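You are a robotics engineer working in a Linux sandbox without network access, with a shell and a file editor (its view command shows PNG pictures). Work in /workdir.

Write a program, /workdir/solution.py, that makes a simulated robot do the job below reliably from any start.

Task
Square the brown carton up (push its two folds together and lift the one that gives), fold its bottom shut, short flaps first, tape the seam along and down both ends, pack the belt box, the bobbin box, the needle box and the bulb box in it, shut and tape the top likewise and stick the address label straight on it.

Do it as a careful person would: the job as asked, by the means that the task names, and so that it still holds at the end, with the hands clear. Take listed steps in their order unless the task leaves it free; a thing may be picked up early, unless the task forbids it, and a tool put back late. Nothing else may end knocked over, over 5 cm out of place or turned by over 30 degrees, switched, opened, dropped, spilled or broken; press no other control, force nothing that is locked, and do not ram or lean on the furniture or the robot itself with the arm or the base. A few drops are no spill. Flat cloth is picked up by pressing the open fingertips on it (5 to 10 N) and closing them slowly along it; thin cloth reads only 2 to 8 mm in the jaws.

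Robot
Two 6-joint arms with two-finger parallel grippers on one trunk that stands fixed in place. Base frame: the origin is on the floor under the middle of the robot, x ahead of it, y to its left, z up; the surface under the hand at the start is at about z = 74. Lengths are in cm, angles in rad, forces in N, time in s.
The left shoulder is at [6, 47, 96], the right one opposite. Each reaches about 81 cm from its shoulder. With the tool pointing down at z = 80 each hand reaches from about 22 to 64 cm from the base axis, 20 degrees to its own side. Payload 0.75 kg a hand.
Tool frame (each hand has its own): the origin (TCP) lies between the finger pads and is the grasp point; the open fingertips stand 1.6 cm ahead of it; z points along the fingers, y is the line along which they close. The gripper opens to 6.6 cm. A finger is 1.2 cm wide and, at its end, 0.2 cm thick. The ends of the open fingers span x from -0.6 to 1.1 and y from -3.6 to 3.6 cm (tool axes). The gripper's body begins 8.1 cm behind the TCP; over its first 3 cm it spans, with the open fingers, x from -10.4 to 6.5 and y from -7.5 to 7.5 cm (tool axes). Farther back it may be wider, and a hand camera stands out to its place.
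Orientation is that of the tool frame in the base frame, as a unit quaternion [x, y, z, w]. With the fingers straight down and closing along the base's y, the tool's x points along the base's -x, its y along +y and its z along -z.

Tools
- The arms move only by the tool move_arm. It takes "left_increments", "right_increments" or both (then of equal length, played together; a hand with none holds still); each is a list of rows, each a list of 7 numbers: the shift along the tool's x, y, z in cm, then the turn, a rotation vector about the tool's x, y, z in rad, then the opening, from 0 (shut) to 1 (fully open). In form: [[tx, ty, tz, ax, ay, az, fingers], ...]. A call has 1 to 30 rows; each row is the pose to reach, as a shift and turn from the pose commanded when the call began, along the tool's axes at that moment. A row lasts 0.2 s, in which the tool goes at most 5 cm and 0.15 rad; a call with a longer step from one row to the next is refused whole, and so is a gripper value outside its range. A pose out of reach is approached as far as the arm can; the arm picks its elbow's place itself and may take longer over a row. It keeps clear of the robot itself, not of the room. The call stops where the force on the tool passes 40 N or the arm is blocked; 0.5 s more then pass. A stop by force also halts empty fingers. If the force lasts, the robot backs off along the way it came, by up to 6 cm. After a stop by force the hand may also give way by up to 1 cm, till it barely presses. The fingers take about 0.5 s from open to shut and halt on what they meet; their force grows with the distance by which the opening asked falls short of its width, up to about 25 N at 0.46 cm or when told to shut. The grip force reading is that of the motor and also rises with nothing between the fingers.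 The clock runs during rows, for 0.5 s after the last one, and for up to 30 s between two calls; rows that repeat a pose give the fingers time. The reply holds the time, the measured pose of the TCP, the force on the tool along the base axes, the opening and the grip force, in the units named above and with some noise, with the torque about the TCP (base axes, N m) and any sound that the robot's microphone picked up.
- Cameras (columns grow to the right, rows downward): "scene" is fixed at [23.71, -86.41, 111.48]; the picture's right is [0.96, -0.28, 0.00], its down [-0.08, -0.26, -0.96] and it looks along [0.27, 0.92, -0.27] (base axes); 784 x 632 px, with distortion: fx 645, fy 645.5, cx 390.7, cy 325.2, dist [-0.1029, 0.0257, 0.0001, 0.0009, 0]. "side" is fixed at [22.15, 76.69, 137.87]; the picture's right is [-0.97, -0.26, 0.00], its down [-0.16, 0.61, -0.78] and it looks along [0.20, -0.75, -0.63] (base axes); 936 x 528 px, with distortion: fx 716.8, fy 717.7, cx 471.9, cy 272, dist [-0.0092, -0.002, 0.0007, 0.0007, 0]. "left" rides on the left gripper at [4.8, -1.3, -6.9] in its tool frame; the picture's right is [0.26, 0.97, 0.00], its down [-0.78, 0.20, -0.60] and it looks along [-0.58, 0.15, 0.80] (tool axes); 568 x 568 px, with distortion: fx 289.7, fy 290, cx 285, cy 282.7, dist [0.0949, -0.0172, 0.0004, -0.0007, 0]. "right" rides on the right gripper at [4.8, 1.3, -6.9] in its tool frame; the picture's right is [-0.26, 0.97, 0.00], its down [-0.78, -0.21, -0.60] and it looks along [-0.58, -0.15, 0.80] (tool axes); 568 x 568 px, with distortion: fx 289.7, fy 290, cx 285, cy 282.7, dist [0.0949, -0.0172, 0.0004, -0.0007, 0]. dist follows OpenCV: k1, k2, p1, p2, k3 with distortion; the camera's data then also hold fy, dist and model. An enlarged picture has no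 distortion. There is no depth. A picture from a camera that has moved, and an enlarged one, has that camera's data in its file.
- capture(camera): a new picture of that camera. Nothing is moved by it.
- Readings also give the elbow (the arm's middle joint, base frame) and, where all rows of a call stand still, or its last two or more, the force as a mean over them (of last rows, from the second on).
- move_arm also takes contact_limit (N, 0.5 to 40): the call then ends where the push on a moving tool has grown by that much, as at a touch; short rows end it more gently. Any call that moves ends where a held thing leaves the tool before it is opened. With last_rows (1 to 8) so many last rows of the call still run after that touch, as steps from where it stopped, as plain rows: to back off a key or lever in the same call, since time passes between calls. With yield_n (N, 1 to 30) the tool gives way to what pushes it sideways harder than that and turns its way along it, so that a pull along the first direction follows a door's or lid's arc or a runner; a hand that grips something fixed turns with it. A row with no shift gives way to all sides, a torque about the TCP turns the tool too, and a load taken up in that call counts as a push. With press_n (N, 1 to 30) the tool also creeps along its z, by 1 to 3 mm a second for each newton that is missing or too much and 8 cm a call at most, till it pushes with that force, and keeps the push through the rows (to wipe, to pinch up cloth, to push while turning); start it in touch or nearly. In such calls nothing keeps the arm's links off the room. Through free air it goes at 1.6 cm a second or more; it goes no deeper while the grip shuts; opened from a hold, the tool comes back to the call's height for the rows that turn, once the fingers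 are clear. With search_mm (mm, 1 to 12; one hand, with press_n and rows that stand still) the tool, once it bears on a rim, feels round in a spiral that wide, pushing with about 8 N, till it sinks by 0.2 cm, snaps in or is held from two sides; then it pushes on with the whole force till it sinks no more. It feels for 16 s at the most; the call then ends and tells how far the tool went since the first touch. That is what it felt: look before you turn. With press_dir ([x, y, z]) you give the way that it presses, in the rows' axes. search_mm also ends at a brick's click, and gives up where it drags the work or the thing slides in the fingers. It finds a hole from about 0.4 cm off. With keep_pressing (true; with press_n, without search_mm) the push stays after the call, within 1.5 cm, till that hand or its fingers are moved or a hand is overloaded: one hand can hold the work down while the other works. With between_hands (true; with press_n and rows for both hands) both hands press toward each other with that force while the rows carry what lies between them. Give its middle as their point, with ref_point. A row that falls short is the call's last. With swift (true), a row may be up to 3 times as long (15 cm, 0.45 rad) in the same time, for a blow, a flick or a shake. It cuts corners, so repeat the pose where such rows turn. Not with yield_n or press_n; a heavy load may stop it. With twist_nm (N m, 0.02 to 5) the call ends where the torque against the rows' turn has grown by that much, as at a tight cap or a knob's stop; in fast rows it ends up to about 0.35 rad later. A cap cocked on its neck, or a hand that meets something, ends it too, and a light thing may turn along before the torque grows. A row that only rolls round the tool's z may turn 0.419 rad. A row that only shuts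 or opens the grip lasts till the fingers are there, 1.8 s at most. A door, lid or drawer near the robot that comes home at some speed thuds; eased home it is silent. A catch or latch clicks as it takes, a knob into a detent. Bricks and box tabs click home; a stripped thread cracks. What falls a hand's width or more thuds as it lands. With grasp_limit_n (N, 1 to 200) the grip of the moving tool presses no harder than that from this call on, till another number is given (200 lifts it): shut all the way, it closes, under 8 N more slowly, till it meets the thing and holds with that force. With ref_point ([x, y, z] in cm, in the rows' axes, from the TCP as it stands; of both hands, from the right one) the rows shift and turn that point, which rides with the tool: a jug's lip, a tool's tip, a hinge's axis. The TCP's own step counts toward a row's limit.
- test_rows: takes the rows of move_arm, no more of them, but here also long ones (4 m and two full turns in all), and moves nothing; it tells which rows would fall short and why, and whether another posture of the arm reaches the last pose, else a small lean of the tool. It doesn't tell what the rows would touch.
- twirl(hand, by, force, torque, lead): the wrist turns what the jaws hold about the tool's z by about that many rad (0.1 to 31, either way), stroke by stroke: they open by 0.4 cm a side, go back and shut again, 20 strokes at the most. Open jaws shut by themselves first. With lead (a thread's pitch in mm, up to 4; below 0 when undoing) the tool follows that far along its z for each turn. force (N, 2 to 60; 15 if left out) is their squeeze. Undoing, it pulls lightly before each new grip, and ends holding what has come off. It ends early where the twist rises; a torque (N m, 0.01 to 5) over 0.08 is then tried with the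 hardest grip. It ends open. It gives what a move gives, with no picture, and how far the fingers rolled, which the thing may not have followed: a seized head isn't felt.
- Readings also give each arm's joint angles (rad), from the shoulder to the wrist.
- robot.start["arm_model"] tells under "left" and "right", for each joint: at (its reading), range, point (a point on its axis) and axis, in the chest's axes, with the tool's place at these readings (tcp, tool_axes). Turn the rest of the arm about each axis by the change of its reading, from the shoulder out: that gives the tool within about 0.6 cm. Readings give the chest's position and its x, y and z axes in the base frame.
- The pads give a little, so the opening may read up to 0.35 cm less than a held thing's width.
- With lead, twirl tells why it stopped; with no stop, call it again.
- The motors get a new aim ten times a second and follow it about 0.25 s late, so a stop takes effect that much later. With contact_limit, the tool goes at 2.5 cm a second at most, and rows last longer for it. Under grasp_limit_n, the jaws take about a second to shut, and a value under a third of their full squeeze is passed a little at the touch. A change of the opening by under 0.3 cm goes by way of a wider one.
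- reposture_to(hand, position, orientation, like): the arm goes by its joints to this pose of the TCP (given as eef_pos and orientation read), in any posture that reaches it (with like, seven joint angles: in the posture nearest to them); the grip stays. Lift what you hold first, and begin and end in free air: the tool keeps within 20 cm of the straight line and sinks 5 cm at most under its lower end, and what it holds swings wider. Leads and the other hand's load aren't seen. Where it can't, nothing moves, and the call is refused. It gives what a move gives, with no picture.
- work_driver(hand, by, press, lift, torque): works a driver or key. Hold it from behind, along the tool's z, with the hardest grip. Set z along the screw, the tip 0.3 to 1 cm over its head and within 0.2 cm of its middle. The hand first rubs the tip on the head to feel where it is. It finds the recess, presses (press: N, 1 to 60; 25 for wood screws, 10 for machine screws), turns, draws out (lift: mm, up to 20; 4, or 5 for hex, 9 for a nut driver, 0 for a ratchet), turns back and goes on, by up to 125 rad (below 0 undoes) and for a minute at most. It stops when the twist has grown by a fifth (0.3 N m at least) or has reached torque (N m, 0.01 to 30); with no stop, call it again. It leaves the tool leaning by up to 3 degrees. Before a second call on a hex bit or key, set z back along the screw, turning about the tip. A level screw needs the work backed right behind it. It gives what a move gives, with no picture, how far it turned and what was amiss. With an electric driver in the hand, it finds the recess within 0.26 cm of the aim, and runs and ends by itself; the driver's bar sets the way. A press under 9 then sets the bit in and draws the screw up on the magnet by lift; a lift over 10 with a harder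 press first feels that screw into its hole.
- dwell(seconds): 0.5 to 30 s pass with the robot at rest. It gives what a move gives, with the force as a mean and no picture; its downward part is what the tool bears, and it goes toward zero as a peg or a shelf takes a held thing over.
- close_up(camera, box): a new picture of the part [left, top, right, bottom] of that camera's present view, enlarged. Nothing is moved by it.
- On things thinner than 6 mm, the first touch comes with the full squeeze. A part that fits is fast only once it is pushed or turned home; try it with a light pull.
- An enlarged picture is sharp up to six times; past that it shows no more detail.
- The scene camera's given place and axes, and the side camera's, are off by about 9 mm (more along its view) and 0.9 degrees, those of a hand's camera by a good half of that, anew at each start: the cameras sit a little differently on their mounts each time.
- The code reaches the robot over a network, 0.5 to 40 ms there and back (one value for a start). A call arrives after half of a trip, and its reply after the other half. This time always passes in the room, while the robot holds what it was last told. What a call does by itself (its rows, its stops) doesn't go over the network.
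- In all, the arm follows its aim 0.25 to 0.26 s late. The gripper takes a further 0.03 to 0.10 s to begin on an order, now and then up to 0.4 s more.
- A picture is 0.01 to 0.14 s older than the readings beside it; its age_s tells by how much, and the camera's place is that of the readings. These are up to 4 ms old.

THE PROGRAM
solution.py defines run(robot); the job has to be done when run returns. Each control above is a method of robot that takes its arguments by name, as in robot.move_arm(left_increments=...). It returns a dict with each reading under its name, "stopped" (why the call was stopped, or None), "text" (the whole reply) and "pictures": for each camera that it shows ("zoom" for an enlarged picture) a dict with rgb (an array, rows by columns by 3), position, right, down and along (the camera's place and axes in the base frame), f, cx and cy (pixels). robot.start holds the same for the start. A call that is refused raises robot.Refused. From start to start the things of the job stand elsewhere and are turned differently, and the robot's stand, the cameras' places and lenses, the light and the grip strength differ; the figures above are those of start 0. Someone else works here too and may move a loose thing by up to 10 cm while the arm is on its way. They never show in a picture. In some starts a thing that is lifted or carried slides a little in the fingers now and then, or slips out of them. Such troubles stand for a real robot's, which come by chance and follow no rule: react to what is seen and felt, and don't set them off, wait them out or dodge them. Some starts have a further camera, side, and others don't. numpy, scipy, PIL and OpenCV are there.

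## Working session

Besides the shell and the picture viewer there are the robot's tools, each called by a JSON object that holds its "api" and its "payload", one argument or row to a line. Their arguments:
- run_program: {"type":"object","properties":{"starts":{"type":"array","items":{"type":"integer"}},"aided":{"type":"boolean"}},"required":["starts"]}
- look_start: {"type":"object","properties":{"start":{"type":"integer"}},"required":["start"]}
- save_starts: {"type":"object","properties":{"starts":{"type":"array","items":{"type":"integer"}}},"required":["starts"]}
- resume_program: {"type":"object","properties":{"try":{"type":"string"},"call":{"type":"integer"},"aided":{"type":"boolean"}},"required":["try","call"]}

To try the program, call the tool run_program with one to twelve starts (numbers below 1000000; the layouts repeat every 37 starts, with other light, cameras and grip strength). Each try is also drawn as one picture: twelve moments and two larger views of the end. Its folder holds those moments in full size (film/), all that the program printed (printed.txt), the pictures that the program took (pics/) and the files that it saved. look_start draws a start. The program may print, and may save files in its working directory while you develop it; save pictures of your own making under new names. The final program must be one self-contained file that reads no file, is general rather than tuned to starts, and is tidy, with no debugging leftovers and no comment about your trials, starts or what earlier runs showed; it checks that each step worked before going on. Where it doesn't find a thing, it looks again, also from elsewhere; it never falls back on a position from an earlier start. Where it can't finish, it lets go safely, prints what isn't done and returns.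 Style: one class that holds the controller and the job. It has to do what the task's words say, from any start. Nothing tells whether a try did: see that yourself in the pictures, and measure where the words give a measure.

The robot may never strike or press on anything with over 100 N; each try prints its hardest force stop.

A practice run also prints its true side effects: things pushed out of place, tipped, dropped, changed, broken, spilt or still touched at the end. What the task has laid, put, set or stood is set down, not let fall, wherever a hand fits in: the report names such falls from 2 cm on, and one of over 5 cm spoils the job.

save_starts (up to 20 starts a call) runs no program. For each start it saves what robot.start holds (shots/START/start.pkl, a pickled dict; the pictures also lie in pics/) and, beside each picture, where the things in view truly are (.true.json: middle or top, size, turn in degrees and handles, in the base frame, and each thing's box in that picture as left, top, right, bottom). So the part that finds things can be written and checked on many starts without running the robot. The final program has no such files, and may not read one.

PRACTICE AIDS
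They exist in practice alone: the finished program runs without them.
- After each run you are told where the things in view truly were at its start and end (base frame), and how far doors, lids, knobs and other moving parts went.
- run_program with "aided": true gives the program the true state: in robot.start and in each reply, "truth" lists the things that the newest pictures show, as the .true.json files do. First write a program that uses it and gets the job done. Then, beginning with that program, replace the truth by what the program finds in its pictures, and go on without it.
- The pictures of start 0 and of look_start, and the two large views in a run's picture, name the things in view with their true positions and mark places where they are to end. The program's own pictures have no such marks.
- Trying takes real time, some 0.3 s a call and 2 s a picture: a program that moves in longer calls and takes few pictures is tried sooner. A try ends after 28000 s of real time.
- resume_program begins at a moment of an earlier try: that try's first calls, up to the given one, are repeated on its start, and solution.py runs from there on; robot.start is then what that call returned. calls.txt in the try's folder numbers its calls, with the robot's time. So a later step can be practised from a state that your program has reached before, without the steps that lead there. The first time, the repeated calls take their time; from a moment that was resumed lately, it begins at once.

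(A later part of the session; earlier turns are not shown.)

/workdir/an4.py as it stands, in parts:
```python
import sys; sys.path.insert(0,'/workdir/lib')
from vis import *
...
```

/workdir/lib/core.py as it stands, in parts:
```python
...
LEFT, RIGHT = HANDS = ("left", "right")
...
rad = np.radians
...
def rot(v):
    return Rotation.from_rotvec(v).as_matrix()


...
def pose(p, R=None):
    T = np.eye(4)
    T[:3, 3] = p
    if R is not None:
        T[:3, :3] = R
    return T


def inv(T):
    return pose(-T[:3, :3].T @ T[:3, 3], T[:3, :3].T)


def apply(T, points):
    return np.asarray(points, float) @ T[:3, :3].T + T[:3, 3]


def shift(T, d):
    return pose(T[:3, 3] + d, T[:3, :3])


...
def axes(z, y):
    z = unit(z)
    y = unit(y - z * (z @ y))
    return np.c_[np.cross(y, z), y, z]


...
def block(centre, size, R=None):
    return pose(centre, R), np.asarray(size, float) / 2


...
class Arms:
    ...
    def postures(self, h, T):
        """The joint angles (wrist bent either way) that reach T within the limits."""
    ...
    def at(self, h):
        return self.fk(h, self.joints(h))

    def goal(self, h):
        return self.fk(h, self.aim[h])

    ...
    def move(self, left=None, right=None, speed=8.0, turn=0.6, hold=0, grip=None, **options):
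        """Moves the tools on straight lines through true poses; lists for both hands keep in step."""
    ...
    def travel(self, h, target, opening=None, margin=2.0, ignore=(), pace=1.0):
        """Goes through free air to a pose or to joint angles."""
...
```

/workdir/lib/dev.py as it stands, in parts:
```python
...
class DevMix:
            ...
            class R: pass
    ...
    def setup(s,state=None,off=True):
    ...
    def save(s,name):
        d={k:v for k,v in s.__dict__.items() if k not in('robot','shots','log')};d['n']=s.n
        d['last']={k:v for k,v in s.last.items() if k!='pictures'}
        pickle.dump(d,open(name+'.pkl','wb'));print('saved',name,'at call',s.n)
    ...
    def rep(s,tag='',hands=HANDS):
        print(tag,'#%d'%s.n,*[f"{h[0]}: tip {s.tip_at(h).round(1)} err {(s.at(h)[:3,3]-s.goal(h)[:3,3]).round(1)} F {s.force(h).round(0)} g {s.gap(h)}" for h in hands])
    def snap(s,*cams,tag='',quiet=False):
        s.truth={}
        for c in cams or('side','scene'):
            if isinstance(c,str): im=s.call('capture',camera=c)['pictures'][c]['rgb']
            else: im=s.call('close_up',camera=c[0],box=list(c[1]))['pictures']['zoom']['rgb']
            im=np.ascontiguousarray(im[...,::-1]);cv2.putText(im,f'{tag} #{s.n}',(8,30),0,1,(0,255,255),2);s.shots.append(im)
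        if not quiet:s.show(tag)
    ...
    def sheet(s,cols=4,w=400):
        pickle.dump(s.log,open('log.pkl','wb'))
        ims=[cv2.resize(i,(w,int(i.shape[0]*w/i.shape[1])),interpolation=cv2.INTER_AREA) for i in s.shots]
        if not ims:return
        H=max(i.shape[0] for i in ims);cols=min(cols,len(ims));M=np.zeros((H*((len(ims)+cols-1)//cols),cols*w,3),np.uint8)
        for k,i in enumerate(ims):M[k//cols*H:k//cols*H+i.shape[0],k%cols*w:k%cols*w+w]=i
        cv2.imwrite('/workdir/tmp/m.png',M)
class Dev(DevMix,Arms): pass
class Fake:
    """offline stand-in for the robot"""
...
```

{"api": "run_program", "payload": {
  "starts": [0]
}}

```text
start 0: the program ran to its end; ended at 17 s after 11 calls; force stops 1, the hardest at 40 N; side effects: pk gun is still touched; picture: runs/028_start0/film.png
truly, at the start (base frame, cm): brown carton middle [46.5, 1.4, 74.2], turned -87.0 degrees; belt box middle [52.2, 27.6, 75.9], turned -84.0 degrees; brown carton inside top [42.0, 1.1, 81.8], turned -87.0 degrees; bobbin box middle [43.8, 26.5, 75.8], turned -89.0 degrees; needle box middle [33.5, 30.6, 75.6], turned 2.0 degrees; bulb box middle [34.1, 22.1, 76.1], turned 7.0 degrees; address label middle [67.2, -27.2, 81.5], turned -101.0 degrees; brown carton back bottom flap middle [38.5, -14.1, 75.1], turned to 0.0 degrees (shut 90.0, open 0.0); brown carton right bottom flap middle [39.0, -17.6, 74.4], turned to -0.0 degrees (shut 90.0, open 0.0); brown carton back wall middle [47.3, -13.6, 75.1], turned to 178.0 degrees (shut 90.0, open 0.0); brown carton front bottom flap middle [37.6, 0.9, 74.2], turned to 0.0 degrees (shut 90.0, open 0.0); brown carton right wall middle [47.5, -17.1, 74.4], turned to 2.0 degrees (shut 90.0, open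 0.0); brown carton left bottom flap middle [37.8, 4.4, 74.8], turned to 0.0 degrees (shut 90.0, open 0.0); order tray middle [42.3, 26.9, 74.6], turned -86.0 degrees; brown carton left wall middle [46.3, 4.9, 74.8], turned to 2.0 degrees (shut 90.0, open 0.0); brown carton back top flap middle [56.2, -13.1, 75.1], turned to 0.0 degrees (shut 90.0, open 0.0)
truly, at the end (base frame, cm): brown carton middle [46.5, 1.4, 74.2], turned -87.0 degrees; belt box middle [52.2, 27.6, 75.9], turned -84.0 degrees; brown carton inside top [42.0, 1.1, 81.8], turned -87.0 degrees; bobbin box middle [43.8, 26.5, 75.8], turned -89.0 degrees; needle box middle [33.5, 30.6, 75.6], turned 2.0 degrees; bulb box middle [34.1, 22.1, 76.1], turned 7.0 degrees; address label middle [67.2, -27.2, 81.5], turned -101.0 degrees; red tape gun middle [42.4, -38.7, 83.8], turned -12.0 degrees; brown carton right bottom flap middle [39.0, -17.6, 74.4], turned to -0.0 degrees (shut 90.0, open 0.0); brown carton back bottom flap middle [38.5, -14.1, 75.1], turned to 0.0 degrees (shut 90.0, open 0.0); folded blue t-shirt middle [42.9, -66.5, 77.1], turned -89.0 degrees; folded blue t-shirt middle [43.9, -66.1, 75.0], turned -91.0 degrees; order tray middle [42.3, 26.9, 74.6], turned -86.0 degrees; brown carton back wall middle [47.3, -13.6, 75.1], turned to 178.0 degrees (shut 90.0, open 0.0); brown carton right top flap middle [56.0, -16.6, 74.4], turned to -0.0 degrees (shut 90.0, open 0.0); brown carton back top flap middle [56.2, -13.1, 75.1], turned to 0.0 degrees (shut 90.0, open 0.0)
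truly, parts that move: brown carton back bottom flap turns from 90 (shut) to 0 (open) degrees: 0 at the start, 0 to 0 on the way, 0 at the end; brown carton right bottom flap turns from 90 (shut) to 0 (open) degrees: -0 at the start, -0 to -0 on the way, -0 at the end; brown carton back wall turns from 90 (shut) to 0 (open) degrees: 178 at the start, 178 to 178 on the way, 178 at the end; brown carton front bottom flap turns from 90 (shut) to 0 (open) degrees: 0 at the start, 0 to 0 on the way, 0 at the end; brown carton right wall turns from 90 (shut) to 0 (open) degrees: 2 at the start, 2 to 2 on the way, 2 at the end; brown carton left bottom flap turns from 90 (shut) to 0 (open) degrees: 0 at the start, 0 to 0 on the way, 0 at the end; brown carton left wall turns from 90 (shut) to 0 (open) degrees: 2 at the start, 2 to 2 on the way, 2 at the end; brown carton back top flap turns from 90 (shut) to 0 (open) degrees: 0 at the start, 0 to 0 on the way, 0 at the end
down #3 r: tip [ 37.3 -39.2  74.6] err [-0.1  0.4  0.4] F [-12.   0.  12.] g 5.32
saved open at call 3
   ! 4 ['stopped in row 1 (right hand): the force on the tool passed its limit at 40 N (the readings are from after the stop); the commanded pose is now the measured one']
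shut #4 r: tip [ 37.2 -40.   74.5] err [0. 0. 0.] F [-1. -3.  0.] g 2.93
0.1
up #6 r: tip [ 36.7 -39.9  78.4] err [-0.7 -0.2 -0.8] F [  1.   0. -10.] g 2.17
up #8 r: tip [ 36.5 -39.9  83.1] err [-0.9 -0.3 -1.1] F [  1.   2. -12.] g 2.17
saved held at call 11
```

View /workdir/tmp/m.png

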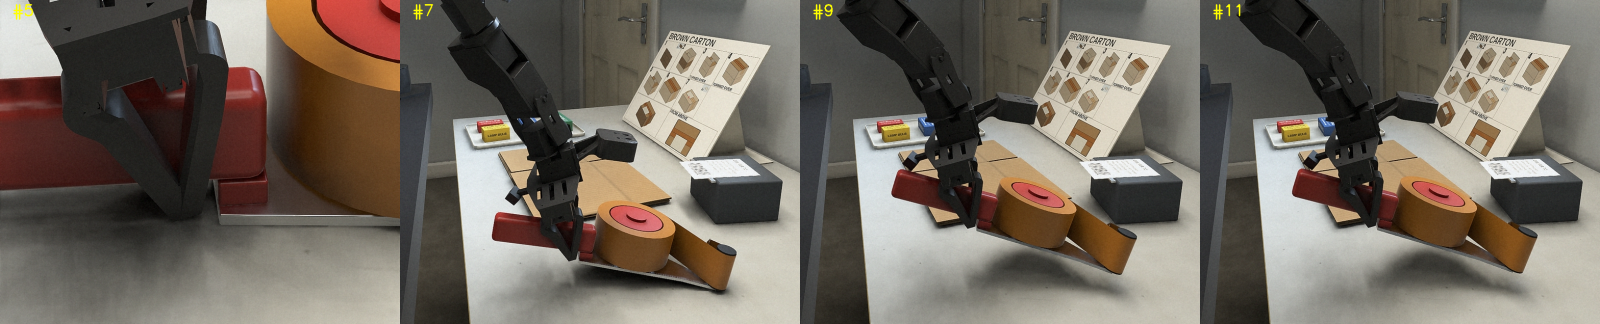

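```bash
cd /workdir
cat >> lib/dev.py <<'E'
GUN_SPH=np.array([(-13.5,-1.7,0,2),(-10,-1.7,0,2),(3.4,.2,0,6),(13.9,-5.3,1.5,1.7),(13.9,-5.3,-1.5,1.7),(10.5,-3,0,3)])
ROLLER=np.array([13.9,-5.3,0.1])
def gun_pose(roller,T,b):
    x=-Z*np.cos(b)-T*np.sin(b);y=-T*np.cos(b)+Z*np.sin(b);R=np.c_[x,y,np.cross(x,y)]
    return pose(np.asarray(roller,float)-R@ROLLER,R)
E
cat > solution.py <<'E'
import sys; sys.path.insert(0,'/workdir/lib')
from dev import *
SC=('scene',(160,160,700,630));SD=('side',(300,100,600,340))
def run(robot):
    c=Dev(robot).setup('028_start0/held')
    try: job(c)
    finally: c.sheet(4,400)
def job(c):
    c.snap('scene');t=c.truth['red tape gun'];print(t)
    G=pose(t['centre'],rot(Z*rad(t['yaw']))@rot(Y*rad(t['tilt'])));H=inv(c.at(RIGHT))@G;c.H=H
    c.load[RIGHT]=np.c_[apply(H,GUN_SPH[:,:3]),GUN_SPH[:,3]];c.solids.pop('gun')
    c.solids['feeder']=block([69,-27,78],[12,12,8]);c.shots=[]
    W=lambda p,b:gun_pose(p,-X,rad(b))@inv(H)
    c.move(right=shift(c.goal(RIGHT),Z*8))
    c.travel(RIGHT,W([54,-12,84],45),pace=.6);c.rep('air',[RIGHT]);c.snap(SC,'right');print(c.truth.get('red tape gun'),gun_pose([54,-12,84],-X,rad(45))[:3,3]);c.save('air')
    c.move(right=W([54,-12,76.0],45),speed=4,hold=1);c.rep('down',[RIGHT]);c.snap(SD)
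    c.move(right=W([42,-12,76.0],45),speed=4,hold=1);c.rep('drag',[RIGHT]);c.snap(SD,SC);c.save('drag')
    c.move(right=W([40,-12,81.0],45),speed=4,hold=1);c.rep('lift',[RIGHT]);c.snap(SD,SC,'right')
E
```

```text
(no output)
```

{"api": "resume_program", "payload": {
  "try": "028_start0",
  "call": 11,
  "aided": true
}}

```text
start 0: the program ran to its end; ended at 33 s after 14 calls; force stops 1, the hardest at 40 N; side effects: pk gun is still touched; picture: runs/029_start0/film.png
truly, at the start (base frame, cm): brown carton middle [46.5, 1.4, 74.2], turned -87.0 degrees; belt box middle [52.2, 27.6, 75.9], turned -84.0 degrees; brown carton inside top [42.0, 1.1, 81.8], turned -87.0 degrees; bobbin box middle [43.8, 26.5, 75.8], turned -89.0 degrees; needle box middle [33.5, 30.6, 75.6], turned 2.0 degrees; bulb box middle [34.1, 22.1, 76.1], turned 7.0 degrees; address label middle [67.2, -27.2, 81.5], turned -101.0 degrees; brown carton back bottom flap middle [38.5, -14.1, 75.1], turned to 0.0 degrees (shut 90.0, open 0.0); brown carton right bottom flap middle [39.0, -17.6, 74.4], turned to -0.0 degrees (shut 90.0, open 0.0); brown carton back wall middle [47.3, -13.6, 75.1], turned to 178.0 degrees (shut 90.0, open 0.0); brown carton front bottom flap middle [37.6, 0.9, 74.2], turned to 0.0 degrees (shut 90.0, open 0.0); brown carton right wall middle [47.5, -17.1, 74.4], turned to 2.0 degrees (shut 90.0, open 0.0); brown carton left bottom flap middle [37.8, 4.4, 74.8], turned to 0.0 degrees (shut 90.0, open 0.0); order tray middle [42.3, 26.9, 74.6], turned -86.0 degrees; brown carton left wall middle [46.3, 4.9, 74.8], turned to 2.0 degrees (shut 90.0, open 0.0); brown carton back top flap middle [56.2, -13.1, 75.1], turned to 0.0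 degrees (shut 90.0, open 0.0)
truly, at the end (base frame, cm): brown carton middle [46.5, 1.4, 74.2], turned -87.0 degrees; belt box middle [52.2, 27.6, 75.9], turned -84.0 degrees; brown carton inside top [42.0, 1.1, 81.8], turned -87.0 degrees; bobbin box middle [43.8, 26.5, 75.8], turned -89.0 degrees; needle box middle [33.5, 30.6, 75.6], turned 2.0 degrees; bulb box middle [34.1, 22.1, 76.1], turned 7.0 degrees; address label middle [67.2, -27.2, 81.5], turned -101.0 degrees; red tape gun middle [33.4, -12.4, 92.6], turned -1.0 degrees; brown carton back bottom flap middle [38.5, -14.1, 75.1], turned to 0.0 degrees (shut 90.0, open 0.0); brown carton right bottom flap middle [39.0, -17.6, 74.4], turned to 0.0 degrees (shut 90.0, open 0.0); brown carton front bottom flap middle [37.6, 0.9, 74.2], turned to 0.0 degrees (shut 90.0, open 0.0); brown carton left bottom flap middle [37.8, 4.4, 74.8], turned to 0.0 degrees (shut 90.0, open 0.0); brown carton back wall middle [47.3, -13.6, 75.1], turned to 178.0 degrees (shut 90.0, open 0.0); brown carton right wall middle [47.5, -17.1, 74.4], turned to 2.0 degrees (shut 90.0, open 0.0); order tray middle [42.3, 26.9, 74.6], turned -86.0 degrees; brown carton left wall middle [46.3, 4.9, 74.8], turned to 2.0 degrees (shut 90.0, open 0.0)
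truly, parts that move: brown carton back bottom flap turns from 90 (shut) to 0 (open) degrees: 0 at the start, 0 to 0 on the way, 0 at the end; brown carton right bottom flap turns from 90 (shut) to 0 (open) degrees: -0 at the start, -0 to -0 on the way, 0 at the end; brown carton back wall turns from 90 (shut) to 0 (open) degrees: 178 at the start, 178 to 178 on the way, 178 at the end; brown carton front bottom flap turns from 90 (shut) to 0 (open) degrees: 0 at the start, 0 to 0 on the way, 0 at the end; brown carton right wall turns from 90 (shut) to 0 (open) degrees: 2 at the start, 2 to 2 on the way, 2 at the end; brown carton left bottom flap turns from 90 (shut) to 0 (open) degrees: 0 at the start, 0 to 0 on the way, 0 at the end; brown carton left wall turns from 90 (shut) to 0 (open) degrees: 2 at the start, 2 to 2 on the way, 2 at the end; brown carton back top flap turns from 90 (shut) to 0 (open) degrees: 0 at the start, 0 to 0.4 on the way, 0.4 at the end
   T  carton[46.5, 1.4, 74.2]y-87.0t0 pe gun[42.4, -38.7, 83.8]y-12.0t19
{'name': 'red tape gun', 'centre': [42.4, -38.7, 83.8], 'size': [30.7, 12.5, 5.8], 'yaw': -12.0, 'tilt': 19, 'foot_top_z': [75.8, 91.9], 'handles': [[33.4, -38.5, 86.9]]}
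air #14 r: tip [ 42.4 -10.2  98.3] err [-0.3 -0.6 -1. ] F [-6. -6. -1.] g 2.17
   T  carton[46.5, 1.4, 74.2]y-87.0t0 rw:2 pe gun[47.0, -12.1, 95.9]y-2.0t86
{'name': 'red tape gun', 'centre': [47.0, -12.1, 95.9], 'size': [30.7, 12.5, 5.8], 'yaw': -2.0, 'tilt': 86, 'foot_top_z': [80.1, 111.7], 'handles': [[39.4, -12.0, 101.7]]} [ 47.92 -11.9   97.58]
saved air at call 16
down #17 r: tip [42.9 -9.5 92. ] err [0.2 0.1 0.6] F [-0.  0.  4.] g 2.17
   T  carton[46.5, 1.3, 74.6]y-87.0t2 lw:2 pe gun[47.5, -11.7, 89.8]y-4.0t85
drag #19 r: tip [31.1 -9.8 91. ] err [ 0.4 -0.2 -0.3] F [ 6.  5. -4.] g 2.17
   T  carton[46.5, 1.3, 74.6]y-87.0t2 lw:2 rw:2 pe gun[35.7, -12.4, 89.3]y-5.0t84
saved drag at call 21
lift #22 r: tip [ 28.9 -10.1  94.9] err [ 0.2 -0.4 -1.5] F [  4.   3. -11.] g 2.17
   T  carton[46.5, 1.4, 74.2]y-87.0t0 lw:2 rw:2 pe gun[33.4, -12.4, 92.6]y-1.0t87
```

View /workdir/tmp/m.png

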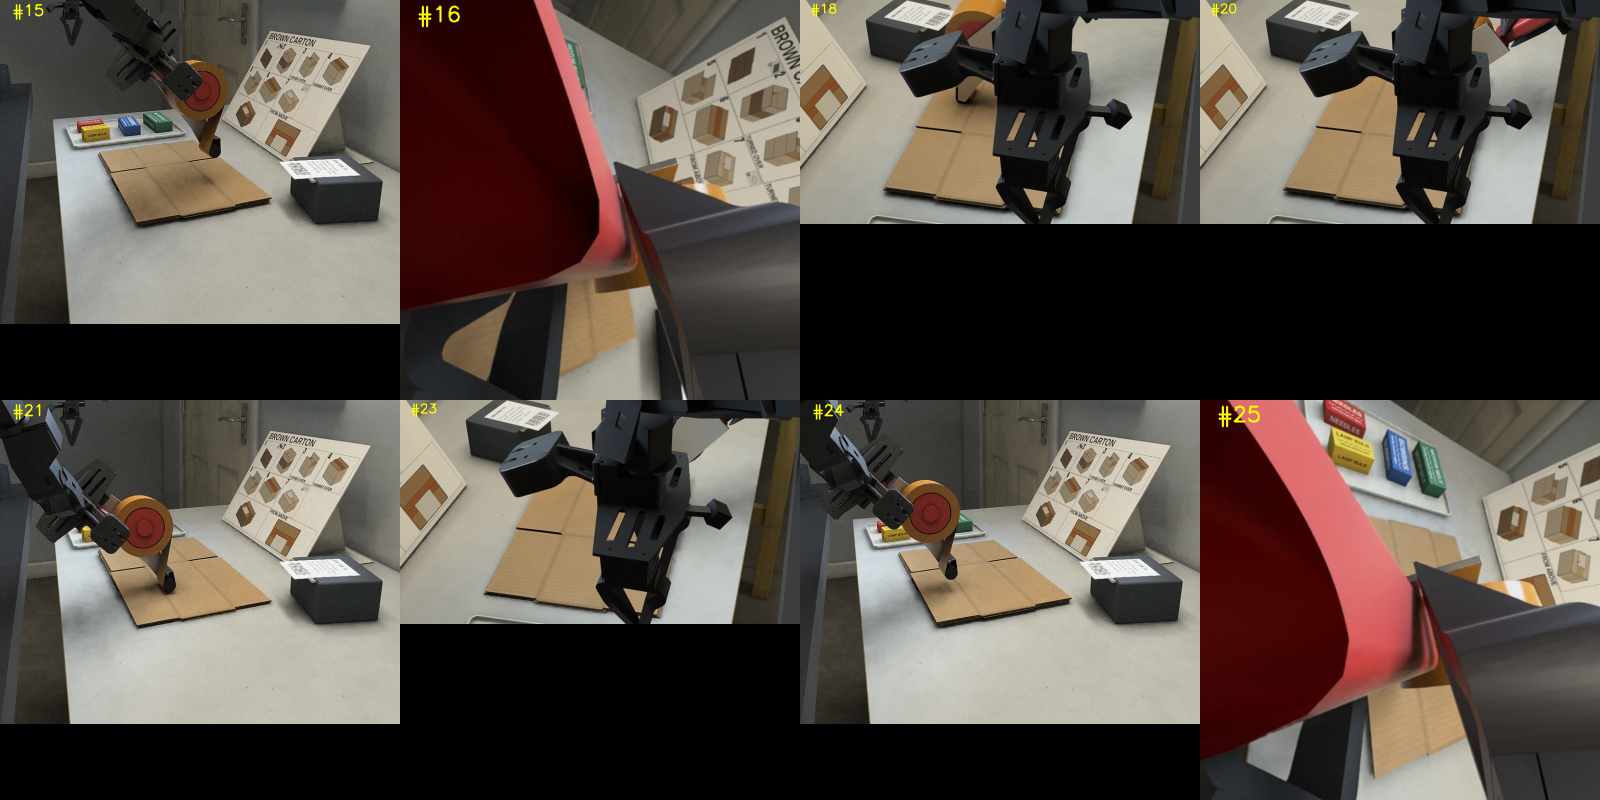

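```bash
cd /workdir; cat > solution.py <<'E'
import sys; sys.path.insert(0,'/workdir/lib')
from dev import *
SC=('scene',(280,300,560,510));SD=('side',(300,100,600,340))
def run(robot):
    c=Dev(robot).setup('029_start0/air')
    try: job(c)
    finally: c.sheet(4,400)
def job(c):
    H=c.H
    W=lambda p,b:gun_pose(p,-X,rad(b))@inv(H)
    for y,b,z in ((-14,10,75.3),(-14,-30,75.8)):
        c.move(right=W([50,y,81],b),speed=6)
        c.move(right=W([50,y,z],b),speed=4,hold=4);c.rep('down',[RIGHT]);c.snap(SC)
        c.move(right=W([43,y,z],b),speed=3,hold=1);c.rep('drag',[RIGHT]);c.snap(SC)
        c.move(right=W([42,y,81.0],b),speed=4,hold=1);c.rep('lift',[RIGHT]);c.snap(SC)
E
```

```text
(no output)
```

{"api": "resume_program", "payload": {
  "try": "029_start0",
  "call": 16,
  "aided": true
}}

```text
start 0: the program crashed; ended at 34 s after 7 calls; force stops 0; side effects: pk gun is still touched; picture: runs/030_start0/film.png
truly, at the start (base frame, cm): brown carton middle [46.5, 1.4, 74.2], turned -87.0 degrees; belt box middle [52.2, 27.6, 75.9], turned -84.0 degrees; brown carton inside top [42.0, 1.1, 81.8], turned -87.0 degrees; bobbin box middle [43.8, 26.5, 75.8], turned -89.0 degrees; needle box middle [33.5, 30.6, 75.6], turned 2.0 degrees; bulb box middle [34.1, 22.1, 76.1], turned 7.0 degrees; address label middle [67.2, -27.2, 81.5], turned -101.0 degrees; brown carton back bottom flap middle [38.5, -14.1, 75.1], turned to 0.0 degrees (shut 90.0, open 0.0); brown carton right bottom flap middle [39.0, -17.6, 74.4], turned to -0.0 degrees (shut 90.0, open 0.0); brown carton back wall middle [47.3, -13.6, 75.1], turned to 178.0 degrees (shut 90.0, open 0.0); brown carton front bottom flap middle [37.6, 0.9, 74.2], turned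 to 0.0 degrees (shut 90.0, open 0.0); brown carton right wall middle [47.5, -17.1, 74.4], turned to 2.0 degrees (shut 90.0, open 0.0); brown carton left bottom flap middle [37.8, 4.4, 74.8], turned to 0.0 degrees (shut 90.0, open 0.0); order tray middle [42.3, 26.9, 74.6], turned -86.0 degrees; brown carton left wall middle [46.3, 4.9, 74.8], turned to 2.0 degrees (shut 90.0, open 0.0); brown carton back top flap middle [56.2, -13.1, 75.1], turned to 0.0 degrees (shut 90.0, open 0.0)
truly, at the end (base frame, cm): brown carton middle [46.5, 1.4, 74.2], turned -87.0 degrees; belt box middle [52.2, 27.6, 75.9], turned -84.0 degrees; brown carton inside top [42.0, 1.1, 81.8], turned -87.0 degrees; bobbin box middle [43.8, 26.5, 75.8], turned -89.0 degrees; needle box middle [33.5, 30.6, 75.6], turned 2.0 degrees; bulb box middle [34.1, 22.1, 76.1], turned 7.0 degrees; address label middle [67.2, -27.2, 81.5], turned -101.0 degrees; red tape gun middle [43.9, -14.1, 93.3], turned -37.0 degrees; brown carton back bottom flap middle [38.5, -14.1, 75.1], turned to 0.0 degrees (shut 90.0, open 0.0); brown carton back wall middle [47.3, -13.6, 75.1], turned to 178.0 degrees (shut 90.0, open 0.0); brown carton right bottom flap middle [39.0, -17.6, 74.4], turned to 0.0 degrees (shut 90.0, open 0.0); brown carton right wall middle [47.5, -17.1, 74.4], turned to 2.0 degrees (shut 90.0, open 0.0); brown carton back top flap middle [56.2, -13.1, 75.1], turned to 0.0 degrees (shut 90.0, open 0.0); brown carton right top flap middle [56.0, -16.6, 74.4], turned to 0.0 degrees (shut 90.0, open 0.0); brown carton front bottom flap middle [37.6, 0.9, 74.2], turned to -0.0 degrees (shut 90.0, open 0.0); order tray middle [42.3, 26.9, 74.6], turned -86.0 degrees
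truly, parts that move: brown carton back bottom flap turns from 90 (shut) to 0 (open) degrees: 0 at the start, 0 to 0 on the way, 0 at the end; brown carton right bottom flap turns from 90 (shut) to 0 (open) degrees: -0 at the start, -0 to -0 on the way, 0 at the end; brown carton back wall turns from 90 (shut) to 0 (open) degrees: 178 at the start, 178 to 178 on the way, 178 at the end; brown carton front bottom flap turns from 90 (shut) to 0 (open) degrees: 0 at the start, 0 to 0 on the way, -0 at the end; brown carton right wall turns from 90 (shut) to 0 (open) degrees: 2 at the start, 2 to 2 on the way, 2 at the end; brown carton left bottom flap turns from 90 (shut) to 0 (open) degrees: 0 at the start, 0 to 0 on the way, 0 at the end; brown carton left wall turns from 90 (shut) to 0 (open) degrees: 2 at the start, 2 to 2 on the way, 2 at the end; brown carton back top flap turns from 90 (shut) to 0 (open) degrees: 0 at the start, 0 to 0 on the way, 0 at the end
down #18 r: tip [ 49.7 -11.4  95.5] err [0.1 0.1 1. ] F [1. 0. 8.] g 2.17
   T  carton[46.5, 1.3, 74.6]y-87.0t2 lw:2 rw:2 pe gun[52.4, -13.3, 91.0]y-12.0t88
drag #20 r: tip [ 42.7 -11.9  93.1] err [ 0.2 -0.3 -1.3] F [10.  5. -5.] g 2.17
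   T  carton[46.5, 1.3, 74.6]y-87.0t2 rw:2 pe gun[45.1, -15.8, 89.8]y-78.0t64
lift #22 r: tip [ 41.4 -12.2  97.8] err [-0.1 -0.6 -2.2] F [  2.  -0. -12.] g 2.17
   T  carton[46.5, 1.4, 74.2]y-87.0t0 rw:2 pe gun[43.9, -14.1, 93.3]y-37.0t87
Traceback (most recent call last):
  File "solution.py", line 6, in run
    try: job(c)
         ~~~^^^
  File "solution.py", line 12, in job
    c.move(right=W([50,y,81],b),speed=6)
    ~~~~~~^^^^^^^^^^^^^^^^^^^^^^^^^^^^^^
  File "/workdir/lib/core.py", line 324, in move
    raise Stuck(f"the {h} hand cannot follow its way")
core.Stuck: the right hand cannot follow its way
```

View /workdir/tmp/m.png

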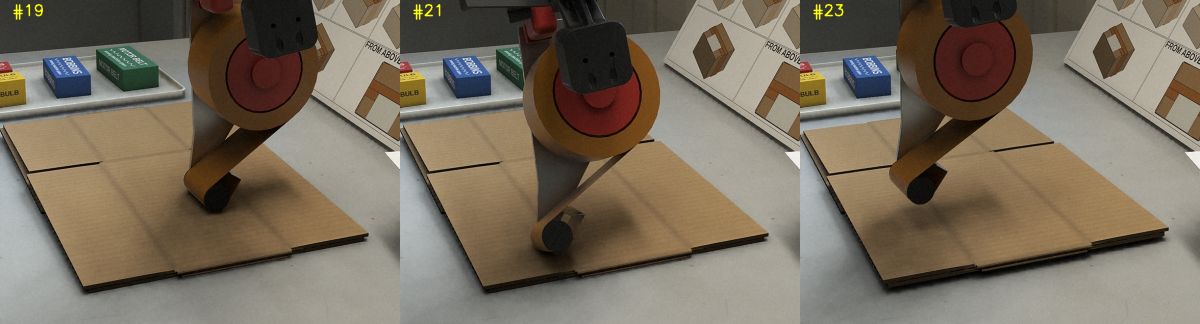

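```bash
cd /workdir; cat > solution.py <<'E'
import sys; sys.path.insert(0,'/workdir/lib')
from dev import *
SC=('scene',(280,300,560,510));SD=('side',(300,100,600,340))
def run(robot):
    c=Dev(robot).setup('029_start0/air')
    try: job(c)
    finally: c.sheet(4,400)
def job(c):
    H=c.H;T=rot(Z*rad(0))@-X
    W=lambda p,b:gun_pose(p,T,rad(b))@inv(H)
    y=-20
    c.travel(RIGHT,W([41,y,82],-42),pace=.7);c.snap(SC)
    c.move(right=W([41,y,76.2],-42),speed=4,hold=4);c.rep('down',[RIGHT]);c.snap(SC)
    c.move(right=W([41,y,76.0],-52),speed=4,hold=4);c.rep('down',[RIGHT]);c.snap(SC)
    c.move(right=[W([41,y,76.2],-30),W([37,y,76.2],0)],speed=3,hold=1);c.rep('drag',[RIGHT]);c.snap(SC)
    c.move(right=W([36,y,81.0],0),speed=4,hold=1);c.rep('lift',[RIGHT]);c.snap(SC)
E
python - <<'E'
import sys; sys.path.insert(0,'/workdir/lib')
from dev import *
c=Dev(Fake()).setup('029_start0/air');H=c.H
W=lambda p,b:gun_pose(p,-X,rad(b))@inv(H)
print(c.aim)
for x in (38,41,45):
  for b in (-52,-42,-20,0): print(x,b,c.postures(RIGHT,W([x,-20,76],b)))
E
```

```text
{'left': array([ 0.46, -0.28,  2.07, -0.  ,  1.35,  0.46]), 'right': array([0.6 , 0.12, 2.05, 1.81, 0.5 , 0.2 ])}
38 -52 []
38 -42 [array([0.21, 0.98, 0.96, 1.1 , 1.62, 1.97]), array([ 0.21,  0.98,  0.96, -2.04, -1.62, -1.17])]
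38 -20 [array([0.25, 0.55, 1.53, 1.08, 1.31, 1.55]), array([ 0.25,  0.55,  1.53, -2.06, -1.31, -1.59])]
38 0 [array([0.32, 0.22, 1.96, 1.19, 1.02, 1.18]), array([ 0.32,  0.22,  1.96, -1.95, -1.02, -1.97])]
41 -52 []
41 -42 []
41 -20 [array([0.23, 0.64, 1.37, 1.06, 1.36, 1.61]), array([ 0.23,  0.64,  1.37, -2.08, -1.36, -1.53])]
41 0 [array([0.29, 0.3 , 1.84, 1.16, 1.06, 1.21]), array([ 0.29,  0.3 ,  1.84, -1.99, -1.06, -1.93])]
45 -52 []
45 -42 []
45 -20 [array([0.22, 0.77, 1.11, 1.04, 1.43, 1.71]), array([ 0.22,  0.77,  1.11, -2.1 , -1.43, -1.43])]
45 0 [array([0.27, 0.4 , 1.66, 1.12, 1.11, 1.27]), array([ 0.27,  0.4 ,  1.66, -2.03, -1.11, -1.87])]
```

```bash
cd /workdir; cat > solution.py <<'E'
import sys; sys.path.insert(0,'/workdir/lib')
from dev import *
SC=('scene',(250,280,590,535));SD=('side',(380,120,600,290))
def run(robot):
    c=Dev(robot).setup('029_start0/air')
    try: job(c)
    finally: c.sheet(4,400)
def job(c):
    H=c.H;T=rot(Z*rad(-15))@Y
    W=lambda p,b:gun_pose(p,T,rad(b))@inv(H)
    c.move(left=pose([25,45,100],axes(-Z,Y)),speed=15)
    P=np.array([47,-17,0.])
    c.travel(RIGHT,W(P+Z*82,-42),pace=.7);c.snap(SC)
    c.move(right=W(P+Z*76.2,-42),speed=4,hold=4);c.rep('down',[RIGHT]);c.snap(SC)
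    c.move(right=W(P+Z*76.0,-52),speed=4,hold=4);c.rep('down',[RIGHT]);c.snap(SC,SD)
    c.move(right=[W(P+Z*76.2,-40),W(P+Z*76.2+T*7,-30)],speed=3,hold=1);c.rep('drag',[RIGHT]);c.snap(SC,SD)
    c.move(right=W(P+Z*81+T*8,-30),speed=4,hold=1);c.rep('lift',[RIGHT]);c.snap(SC,SD)
E
python - <<'E'
import sys; sys.path.insert(0,'/workdir/lib')
from dev import *
c=Dev(Fake()).setup('029_start0/air');H=c.H;T=rot(Z*rad(-15))@Y
W=lambda p,b:gun_pose(p,T,rad(b))@inv(H)
for b in (-52,-42,-30): print(b,c.postures(RIGHT,W([47,-17,76],b)))
E
```

```text
-52 [array([ 0.42,  0.35,  2.62, -2.94,  1.06,  0.96]), array([ 0.42,  0.35,  2.62,  0.2 , -1.06, -2.18])]
-42 [array([ 0.53,  0.18,  2.55, -2.67,  0.78,  0.63]), array([ 0.53,  0.18,  2.55,  0.47, -0.78, -2.51])]
-30 [array([ 0.66,  0.1 ,  2.4 , -2.13,  0.61,  0.  ])]
```

{"api": "resume_program", "payload": {
  "try": "029_start0",
  "call": 16,
  "aided": true
}}

```text
start 0: the program ran to its end; ended at 48 s after 15 calls; force stops 0; side effects: pk gun is still touched; picture: runs/031_start0/film.png
truly, at the start (base frame, cm): brown carton middle [46.5, 1.4, 74.2], turned -87.0 degrees; belt box middle [52.2, 27.6, 75.9], turned -84.0 degrees; brown carton inside top [42.0, 1.1, 81.8], turned -87.0 degrees; bobbin box middle [43.8, 26.5, 75.8], turned -89.0 degrees; needle box middle [33.5, 30.6, 75.6], turned 2.0 degrees; bulb box middle [34.1, 22.1, 76.1], turned 7.0 degrees; address label middle [67.2, -27.2, 81.5], turned -101.0 degrees; brown carton back bottom flap middle [38.5, -14.1, 75.1], turned to 0.0 degrees (shut 90.0, open 0.0); brown carton right bottom flap middle [39.0, -17.6, 74.4], turned to -0.0 degrees (shut 90.0, open 0.0); brown carton back wall middle [47.3, -13.6, 75.1],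 turned to 178.0 degrees (shut 90.0, open 0.0); brown carton front bottom flap middle [37.6, 0.9, 74.2], turned to 0.0 degrees (shut 90.0, open 0.0); brown carton right wall middle [47.5, -17.1, 74.4], turned to 2.0 degrees (shut 90.0, open 0.0); brown carton left bottom flap middle [37.8, 4.4, 74.8], turned to 0.0 degrees (shut 90.0, open 0.0); order tray middle [42.3, 26.9, 74.6], turned -86.0 degrees; brown carton left wall middle [46.3, 4.9, 74.8], turned to 2.0 degrees (shut 90.0, open 0.0); brown carton back top flap middle [56.2, -13.1, 75.1], turned to 0.0 degrees (shut 90.0, open 0.0)
truly, at the end (base frame, cm): brown carton middle [46.6, 1.6, 74.2], turned -87.0 degrees; belt box middle [52.2, 27.6, 75.9], turned -84.0 degrees; brown carton inside top [42.1, 1.4, 81.8], turned -87.0 degrees; bobbin box middle [43.8, 26.5, 75.8], turned -89.0 degrees; needle box middle [33.5, 30.6, 75.6], turned 2.0 degrees; bulb box middle [34.1, 22.1, 76.1], turned 7.0 degrees; address label middle [67.2, -27.2, 81.5], turned -101.0 degrees; red tape gun middle [46.5, -20.4, 88.7], turned 79.0 degrees; brown carton right wall middle [47.5, -16.9, 74.4], turned to 2.0 degrees (shut 90.0, open 0.0); brown carton back wall middle [47.3, -13.4, 75.1], turned to 178.0 degrees (shut 90.0, open 0.0); brown carton right bottom flap middle [39.1, -17.3, 74.4], turned to 0.1 degrees (shut 90.0, open 0.0); brown carton right top flap middle [56.0, -16.4, 74.4], turned to 0.0 degrees (shut 90.0, open 0.0); brown carton back bottom flap middle [38.5, -13.8, 75.1], turned to 0.0 degrees (shut 90.0, open 0.0); brown carton back top flap middle [56.2, -12.9, 75.1], turned to 0.0 degrees (shut 90.0, open 0.0); label feeder middle [69.8, -27.7, 77.7], turned -101.0 degrees; brown carton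 front bottom flap middle [37.7, 1.1, 74.2], turned to 0.0 degrees (shut 90.0, open 0.0)
truly, parts that move: brown carton back bottom flap turns from 90 (shut) to 0 (open) degrees: 0 at the start, 0 to 0 on the way, 0 at the end; brown carton right bottom flap turns from 90 (shut) to 0 (open) degrees: -0 at the start, -0 to 0.1 on the way, 0.1 at the end; brown carton back wall turns from 90 (shut) to 0 (open) degrees: 178 at the start, 178 to 178 on the way, 178 at the end; brown carton front bottom flap turns from 90 (shut) to 0 (open) degrees: 0 at the start, 0 to 0 on the way, 0 at the end; brown carton right wall turns from 90 (shut) to 0 (open) degrees: 2 at the start, 2 to 2 on the way, 2 at the end; brown carton left bottom flap turns from 90 (shut) to 0 (open) degrees: 0 at the start, 0 to 0 on the way, 0 at the end; brown carton left wall turns from 90 (shut) to 0 (open) degrees: 2 at the start, 2 to 2 on the way, 2 at the end; brown carton back top flap turns from 90 (shut) to 0 (open) degrees: 0 at the start, 0 to 0 on the way, 0 at the end
   T  carton[46.5, 1.4, 74.2]y-87.0t0 rw:2 pe gun[44.2, -29.2, 88.1]y77.0t90
down #21 r: tip [ 45.4 -31.9  88.1] err [-0.1  0.  -0.2] F [-1. -1.  3.] g 2.17
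   T  carton[46.5, 1.3, 74.6]y-87.0t2 rw:2 pe gun[44.4, -29.2, 83.3]y76.0t92
down #23 r: tip [ 45.8 -34.   86.6] err [ 0.7 -0.2  1.2] F [ 2. -1. 12.] g 2.17
   T  carton[46.6, 1.6, 74.5]y-87.0t2 rw:2 pe gun[44.7, -30.4, 82.3]y79.0t90
drag #26 r: tip [ 47.9 -23.   90.9] err [-0.1 -0.6 -0.2] F [-5. -6. -1.] g 2.17
   T  carton[46.6, 1.6, 74.2]y-87.0t0 rw:2 pe gun[46.3, -21.0, 85.8]y80.0t89
lift #29 r: tip [ 48.1 -22.1  93.9] err [-0.2 -0.6 -2. ] F [  2.   1. -11.] g 2.17
   T  carton[46.6, 1.6, 74.2]y-87.0t0 rw:2 pe gun[46.5, -20.4, 88.7]y79.0t90
```

View /workdir/tmp/m.png

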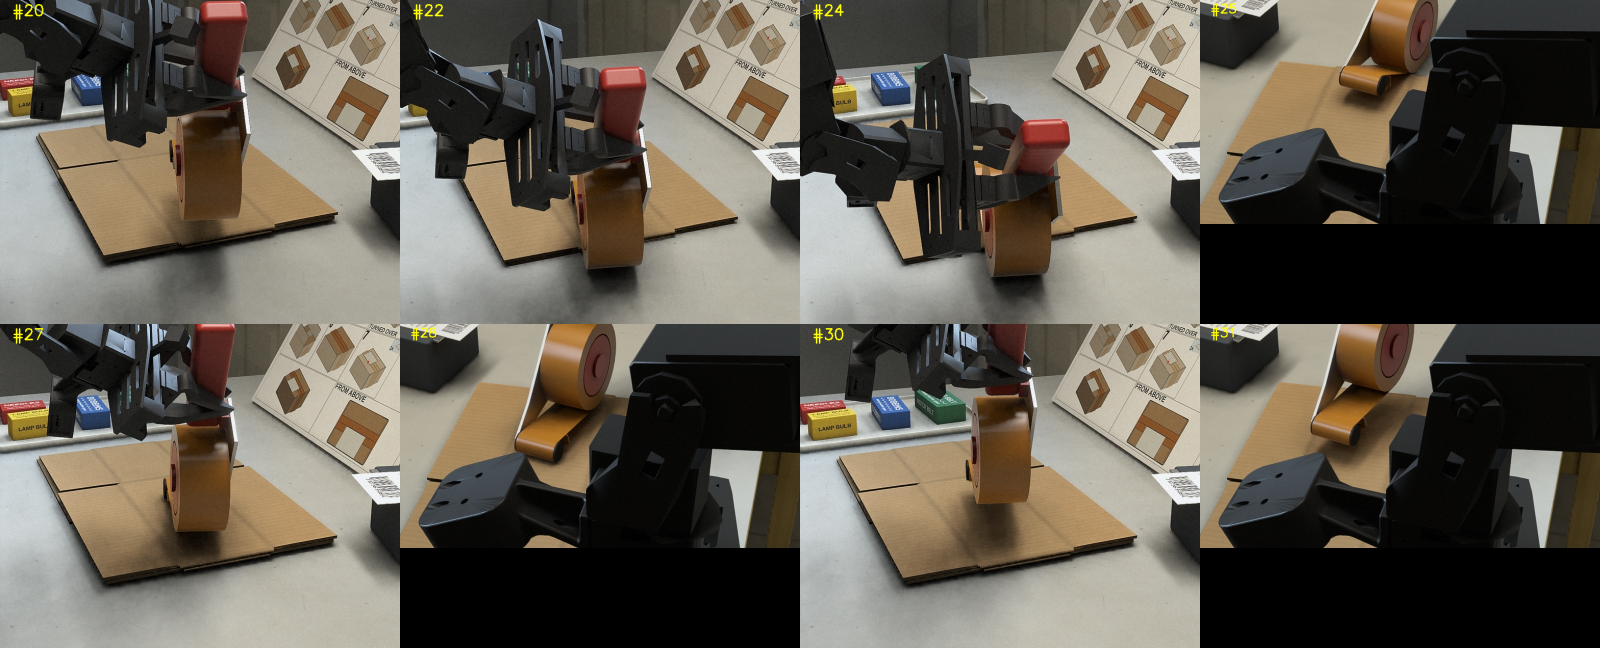

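```bash
cd /workdir
cat > solution.py <<'E'
import sys; sys.path.insert(0,'/workdir/lib')
from dev import *
SC=('scene',(250,280,590,535));SD=('side',(380,200,600,365))
def run(robot):
    c=Dev(robot).setup('029_start0/air')
    try: job(c)
    finally: c.sheet(4,400)
def job(c):
    H=c.H;T=-X
    W=lambda p,b:gun_pose(p,T,rad(b))@inv(H)
    c.move(left=pose([25,45,100],axes(-Z,Y)),speed=15)
    c.move(right=W([45.5,4.9,81],45))
    c.move(right=W([45.5,4.9,75.4],45),speed=4,hold=4);c.rep('down',[RIGHT]);c.snap(SC)
    c.move(right=W([39.5,4.6,75.6],45),speed=3,hold=1);c.rep('drag',[RIGHT]);c.snap(SC,SD)
    c.move(right=W([39,4.6,81],45),speed=4,hold=1);c.rep('lift',[RIGHT]);c.snap(SC)
    T=rot(Z*rad(3))@Y
    c.travel(RIGHT,W([37,-22,81],30),pace=.7)
    c.move(right=W([37,-22,75.4],30),speed=4,hold=4);c.rep('down',[RIGHT]);c.snap(SC)
    c.move(right=W([36.5,-14,75.4],30),speed=3,hold=1);c.rep('drag',[RIGHT]);c.snap(SC)
    c.move(right=W([36.5,-14,81],30),speed=4,hold=1);c.rep('lift',[RIGHT]);c.snap(SC)
E
```

```text
(no output)
```

{"api": "resume_program", "payload": {
  "try": "029_start0",
  "call": 16,
  "aided": true
}}

```text
start 0: the program crashed; ended at 28 s after 2 calls; force stops 0; side effects: pk gun is still touched; picture: runs/032_start0/film.png
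truly, at the start (base frame, cm): brown carton middle [46.5, 1.4, 74.2], turned -87.0 degrees; belt box middle [52.2, 27.6, 75.9], turned -84.0 degrees; brown carton inside top [42.0, 1.1, 81.8], turned -87.0 degrees; bobbin box middle [43.8, 26.5, 75.8], turned -89.0 degrees; needle box middle [33.5, 30.6, 75.6], turned 2.0 degrees; bulb box middle [34.1, 22.1, 76.1], turned 7.0 degrees; address label middle [67.2, -27.2, 81.5], turned -101.0 degrees; brown carton back bottom flap middle [38.5, -14.1, 75.1], turned to 0.0 degrees (shut 90.0, open 0.0); brown carton right bottom flap middle [39.0, -17.6, 74.4], turned to -0.0 degrees (shut 90.0, open 0.0); brown carton back wall middle [47.3, -13.6, 75.1], turned to 178.0 degrees (shut 90.0, open 0.0); brown carton front bottom flap middle [37.6, 0.9, 74.2], turned to 0.0 degrees (shut 90.0, open 0.0); brown carton right wall middle [47.5, -17.1, 74.4], turned to 2.0 degrees (shut 90.0, open 0.0); brown carton left bottom flap middle [37.8, 4.4, 74.8], turned to 0.0 degrees (shut 90.0, open 0.0); order tray middle [42.3, 26.9, 74.6], turned -86.0 degrees; brown carton left wall middle [46.3, 4.9, 74.8], turned to 2.0 degrees (shut 90.0, open 0.0); brown carton back top flap middle [56.2, -13.1, 75.1], turned to 0.0 degrees (shut 90.0, open 0.0)
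truly, at the end (base frame, cm): brown carton middle [46.5, 1.4, 74.2], turned -87.0 degrees; belt box middle [52.2, 27.6, 75.9], turned -84.0 degrees; brown carton inside top [42.0, 1.1, 81.8], turned -87.0 degrees; bobbin box middle [43.8, 26.5, 75.8], turned -89.0 degrees; needle box middle [33.5, 30.6, 75.6], turned 2.0 degrees; bulb box middle [34.1, 22.1, 76.1], turned 7.0 degrees; address label middle [67.2, -27.2, 81.5], turned -101.0 degrees; red tape gun middle [38.1, 4.4, 92.1], turned -3.0 degrees; brown carton left bottom flap middle [37.8, 4.4, 74.8], turned to 0.0 degrees (shut 90.0, open 0.0); brown carton front bottom flap middle [37.6, 0.9, 74.2], turned to 0.0 degrees (shut 90.0, open 0.0); brown carton left wall middle [46.3, 4.9, 74.8], turned to 2.0 degrees (shut 90.0, open 0.0); brown carton back bottom flap middle [38.5, -14.1, 75.1], turned to 0.0 degrees (shut 90.0, open 0.0); brown carton left top flap middle [54.7, 5.3, 74.8], turned to 0.0 degrees (shut 90.0, open 0.0); brown carton front top flap middle [55.3, 1.9, 74.2], turned to 0.0 degrees (shut 90.0, open 0.0); brown carton back wall middle [47.3, -13.6, 75.1], turned to 178.0 degrees (shut 90.0, open 0.0); order tray middle [42.3, 26.9, 74.6], turned -86.0 degrees
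truly, parts that move: brown carton back bottom flap turns from 90 (shut) to 0 (open) degrees: 0 at the start, 0 to 0 on the way, 0 at the end; brown carton right bottom flap turns from 90 (shut) to 0 (open) degrees: -0 at the start, -0 to -0 on the way, -0 at the end; brown carton back wall turns from 90 (shut) to 0 (open) degrees: 178 at the start, 178 to 178 on the way, 178 at the end; brown carton front bottom flap turns from 90 (shut) to 0 (open) degrees: 0 at the start, 0 to 0 on the way, 0 at the end; brown carton right wall turns from 90 (shut) to 0 (open) degrees: 2 at the start, 2 to 2 on the way, 2 at the end; brown carton left bottom flap turns from 90 (shut) to 0 (open) degrees: 0 at the start, 0 to 0 on the way, 0 at the end; brown carton left wall turns from 90 (shut) to 0 (open) degrees: 2 at the start, 2 to 2 on the way, 2 at the end; brown carton back top flap turns from 90 (shut) to 0 (open) degrees: 0 at the start, 0 to 0 on the way, 0 at the end
Traceback (most recent call last):
  File "solution.py", line 6, in run
    try: job(c)
         ~~~^^^
  File "solution.py", line 13, in job
    c.move(right=W([45.5,4.9,75.4],45),speed=4,hold=4);c.rep('down',[RIGHT]);c.snap(SC)
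    ~~~~~~^^^^^^^^^^^^^^^^^^^^^^^^^^^^^^^^^^^^^^^^^^^^
  File "/workdir/lib/core.py", line 324, in move
    raise Stuck(f"the {h} hand cannot follow its way")
core.Stuck: the right hand cannot follow its way
```

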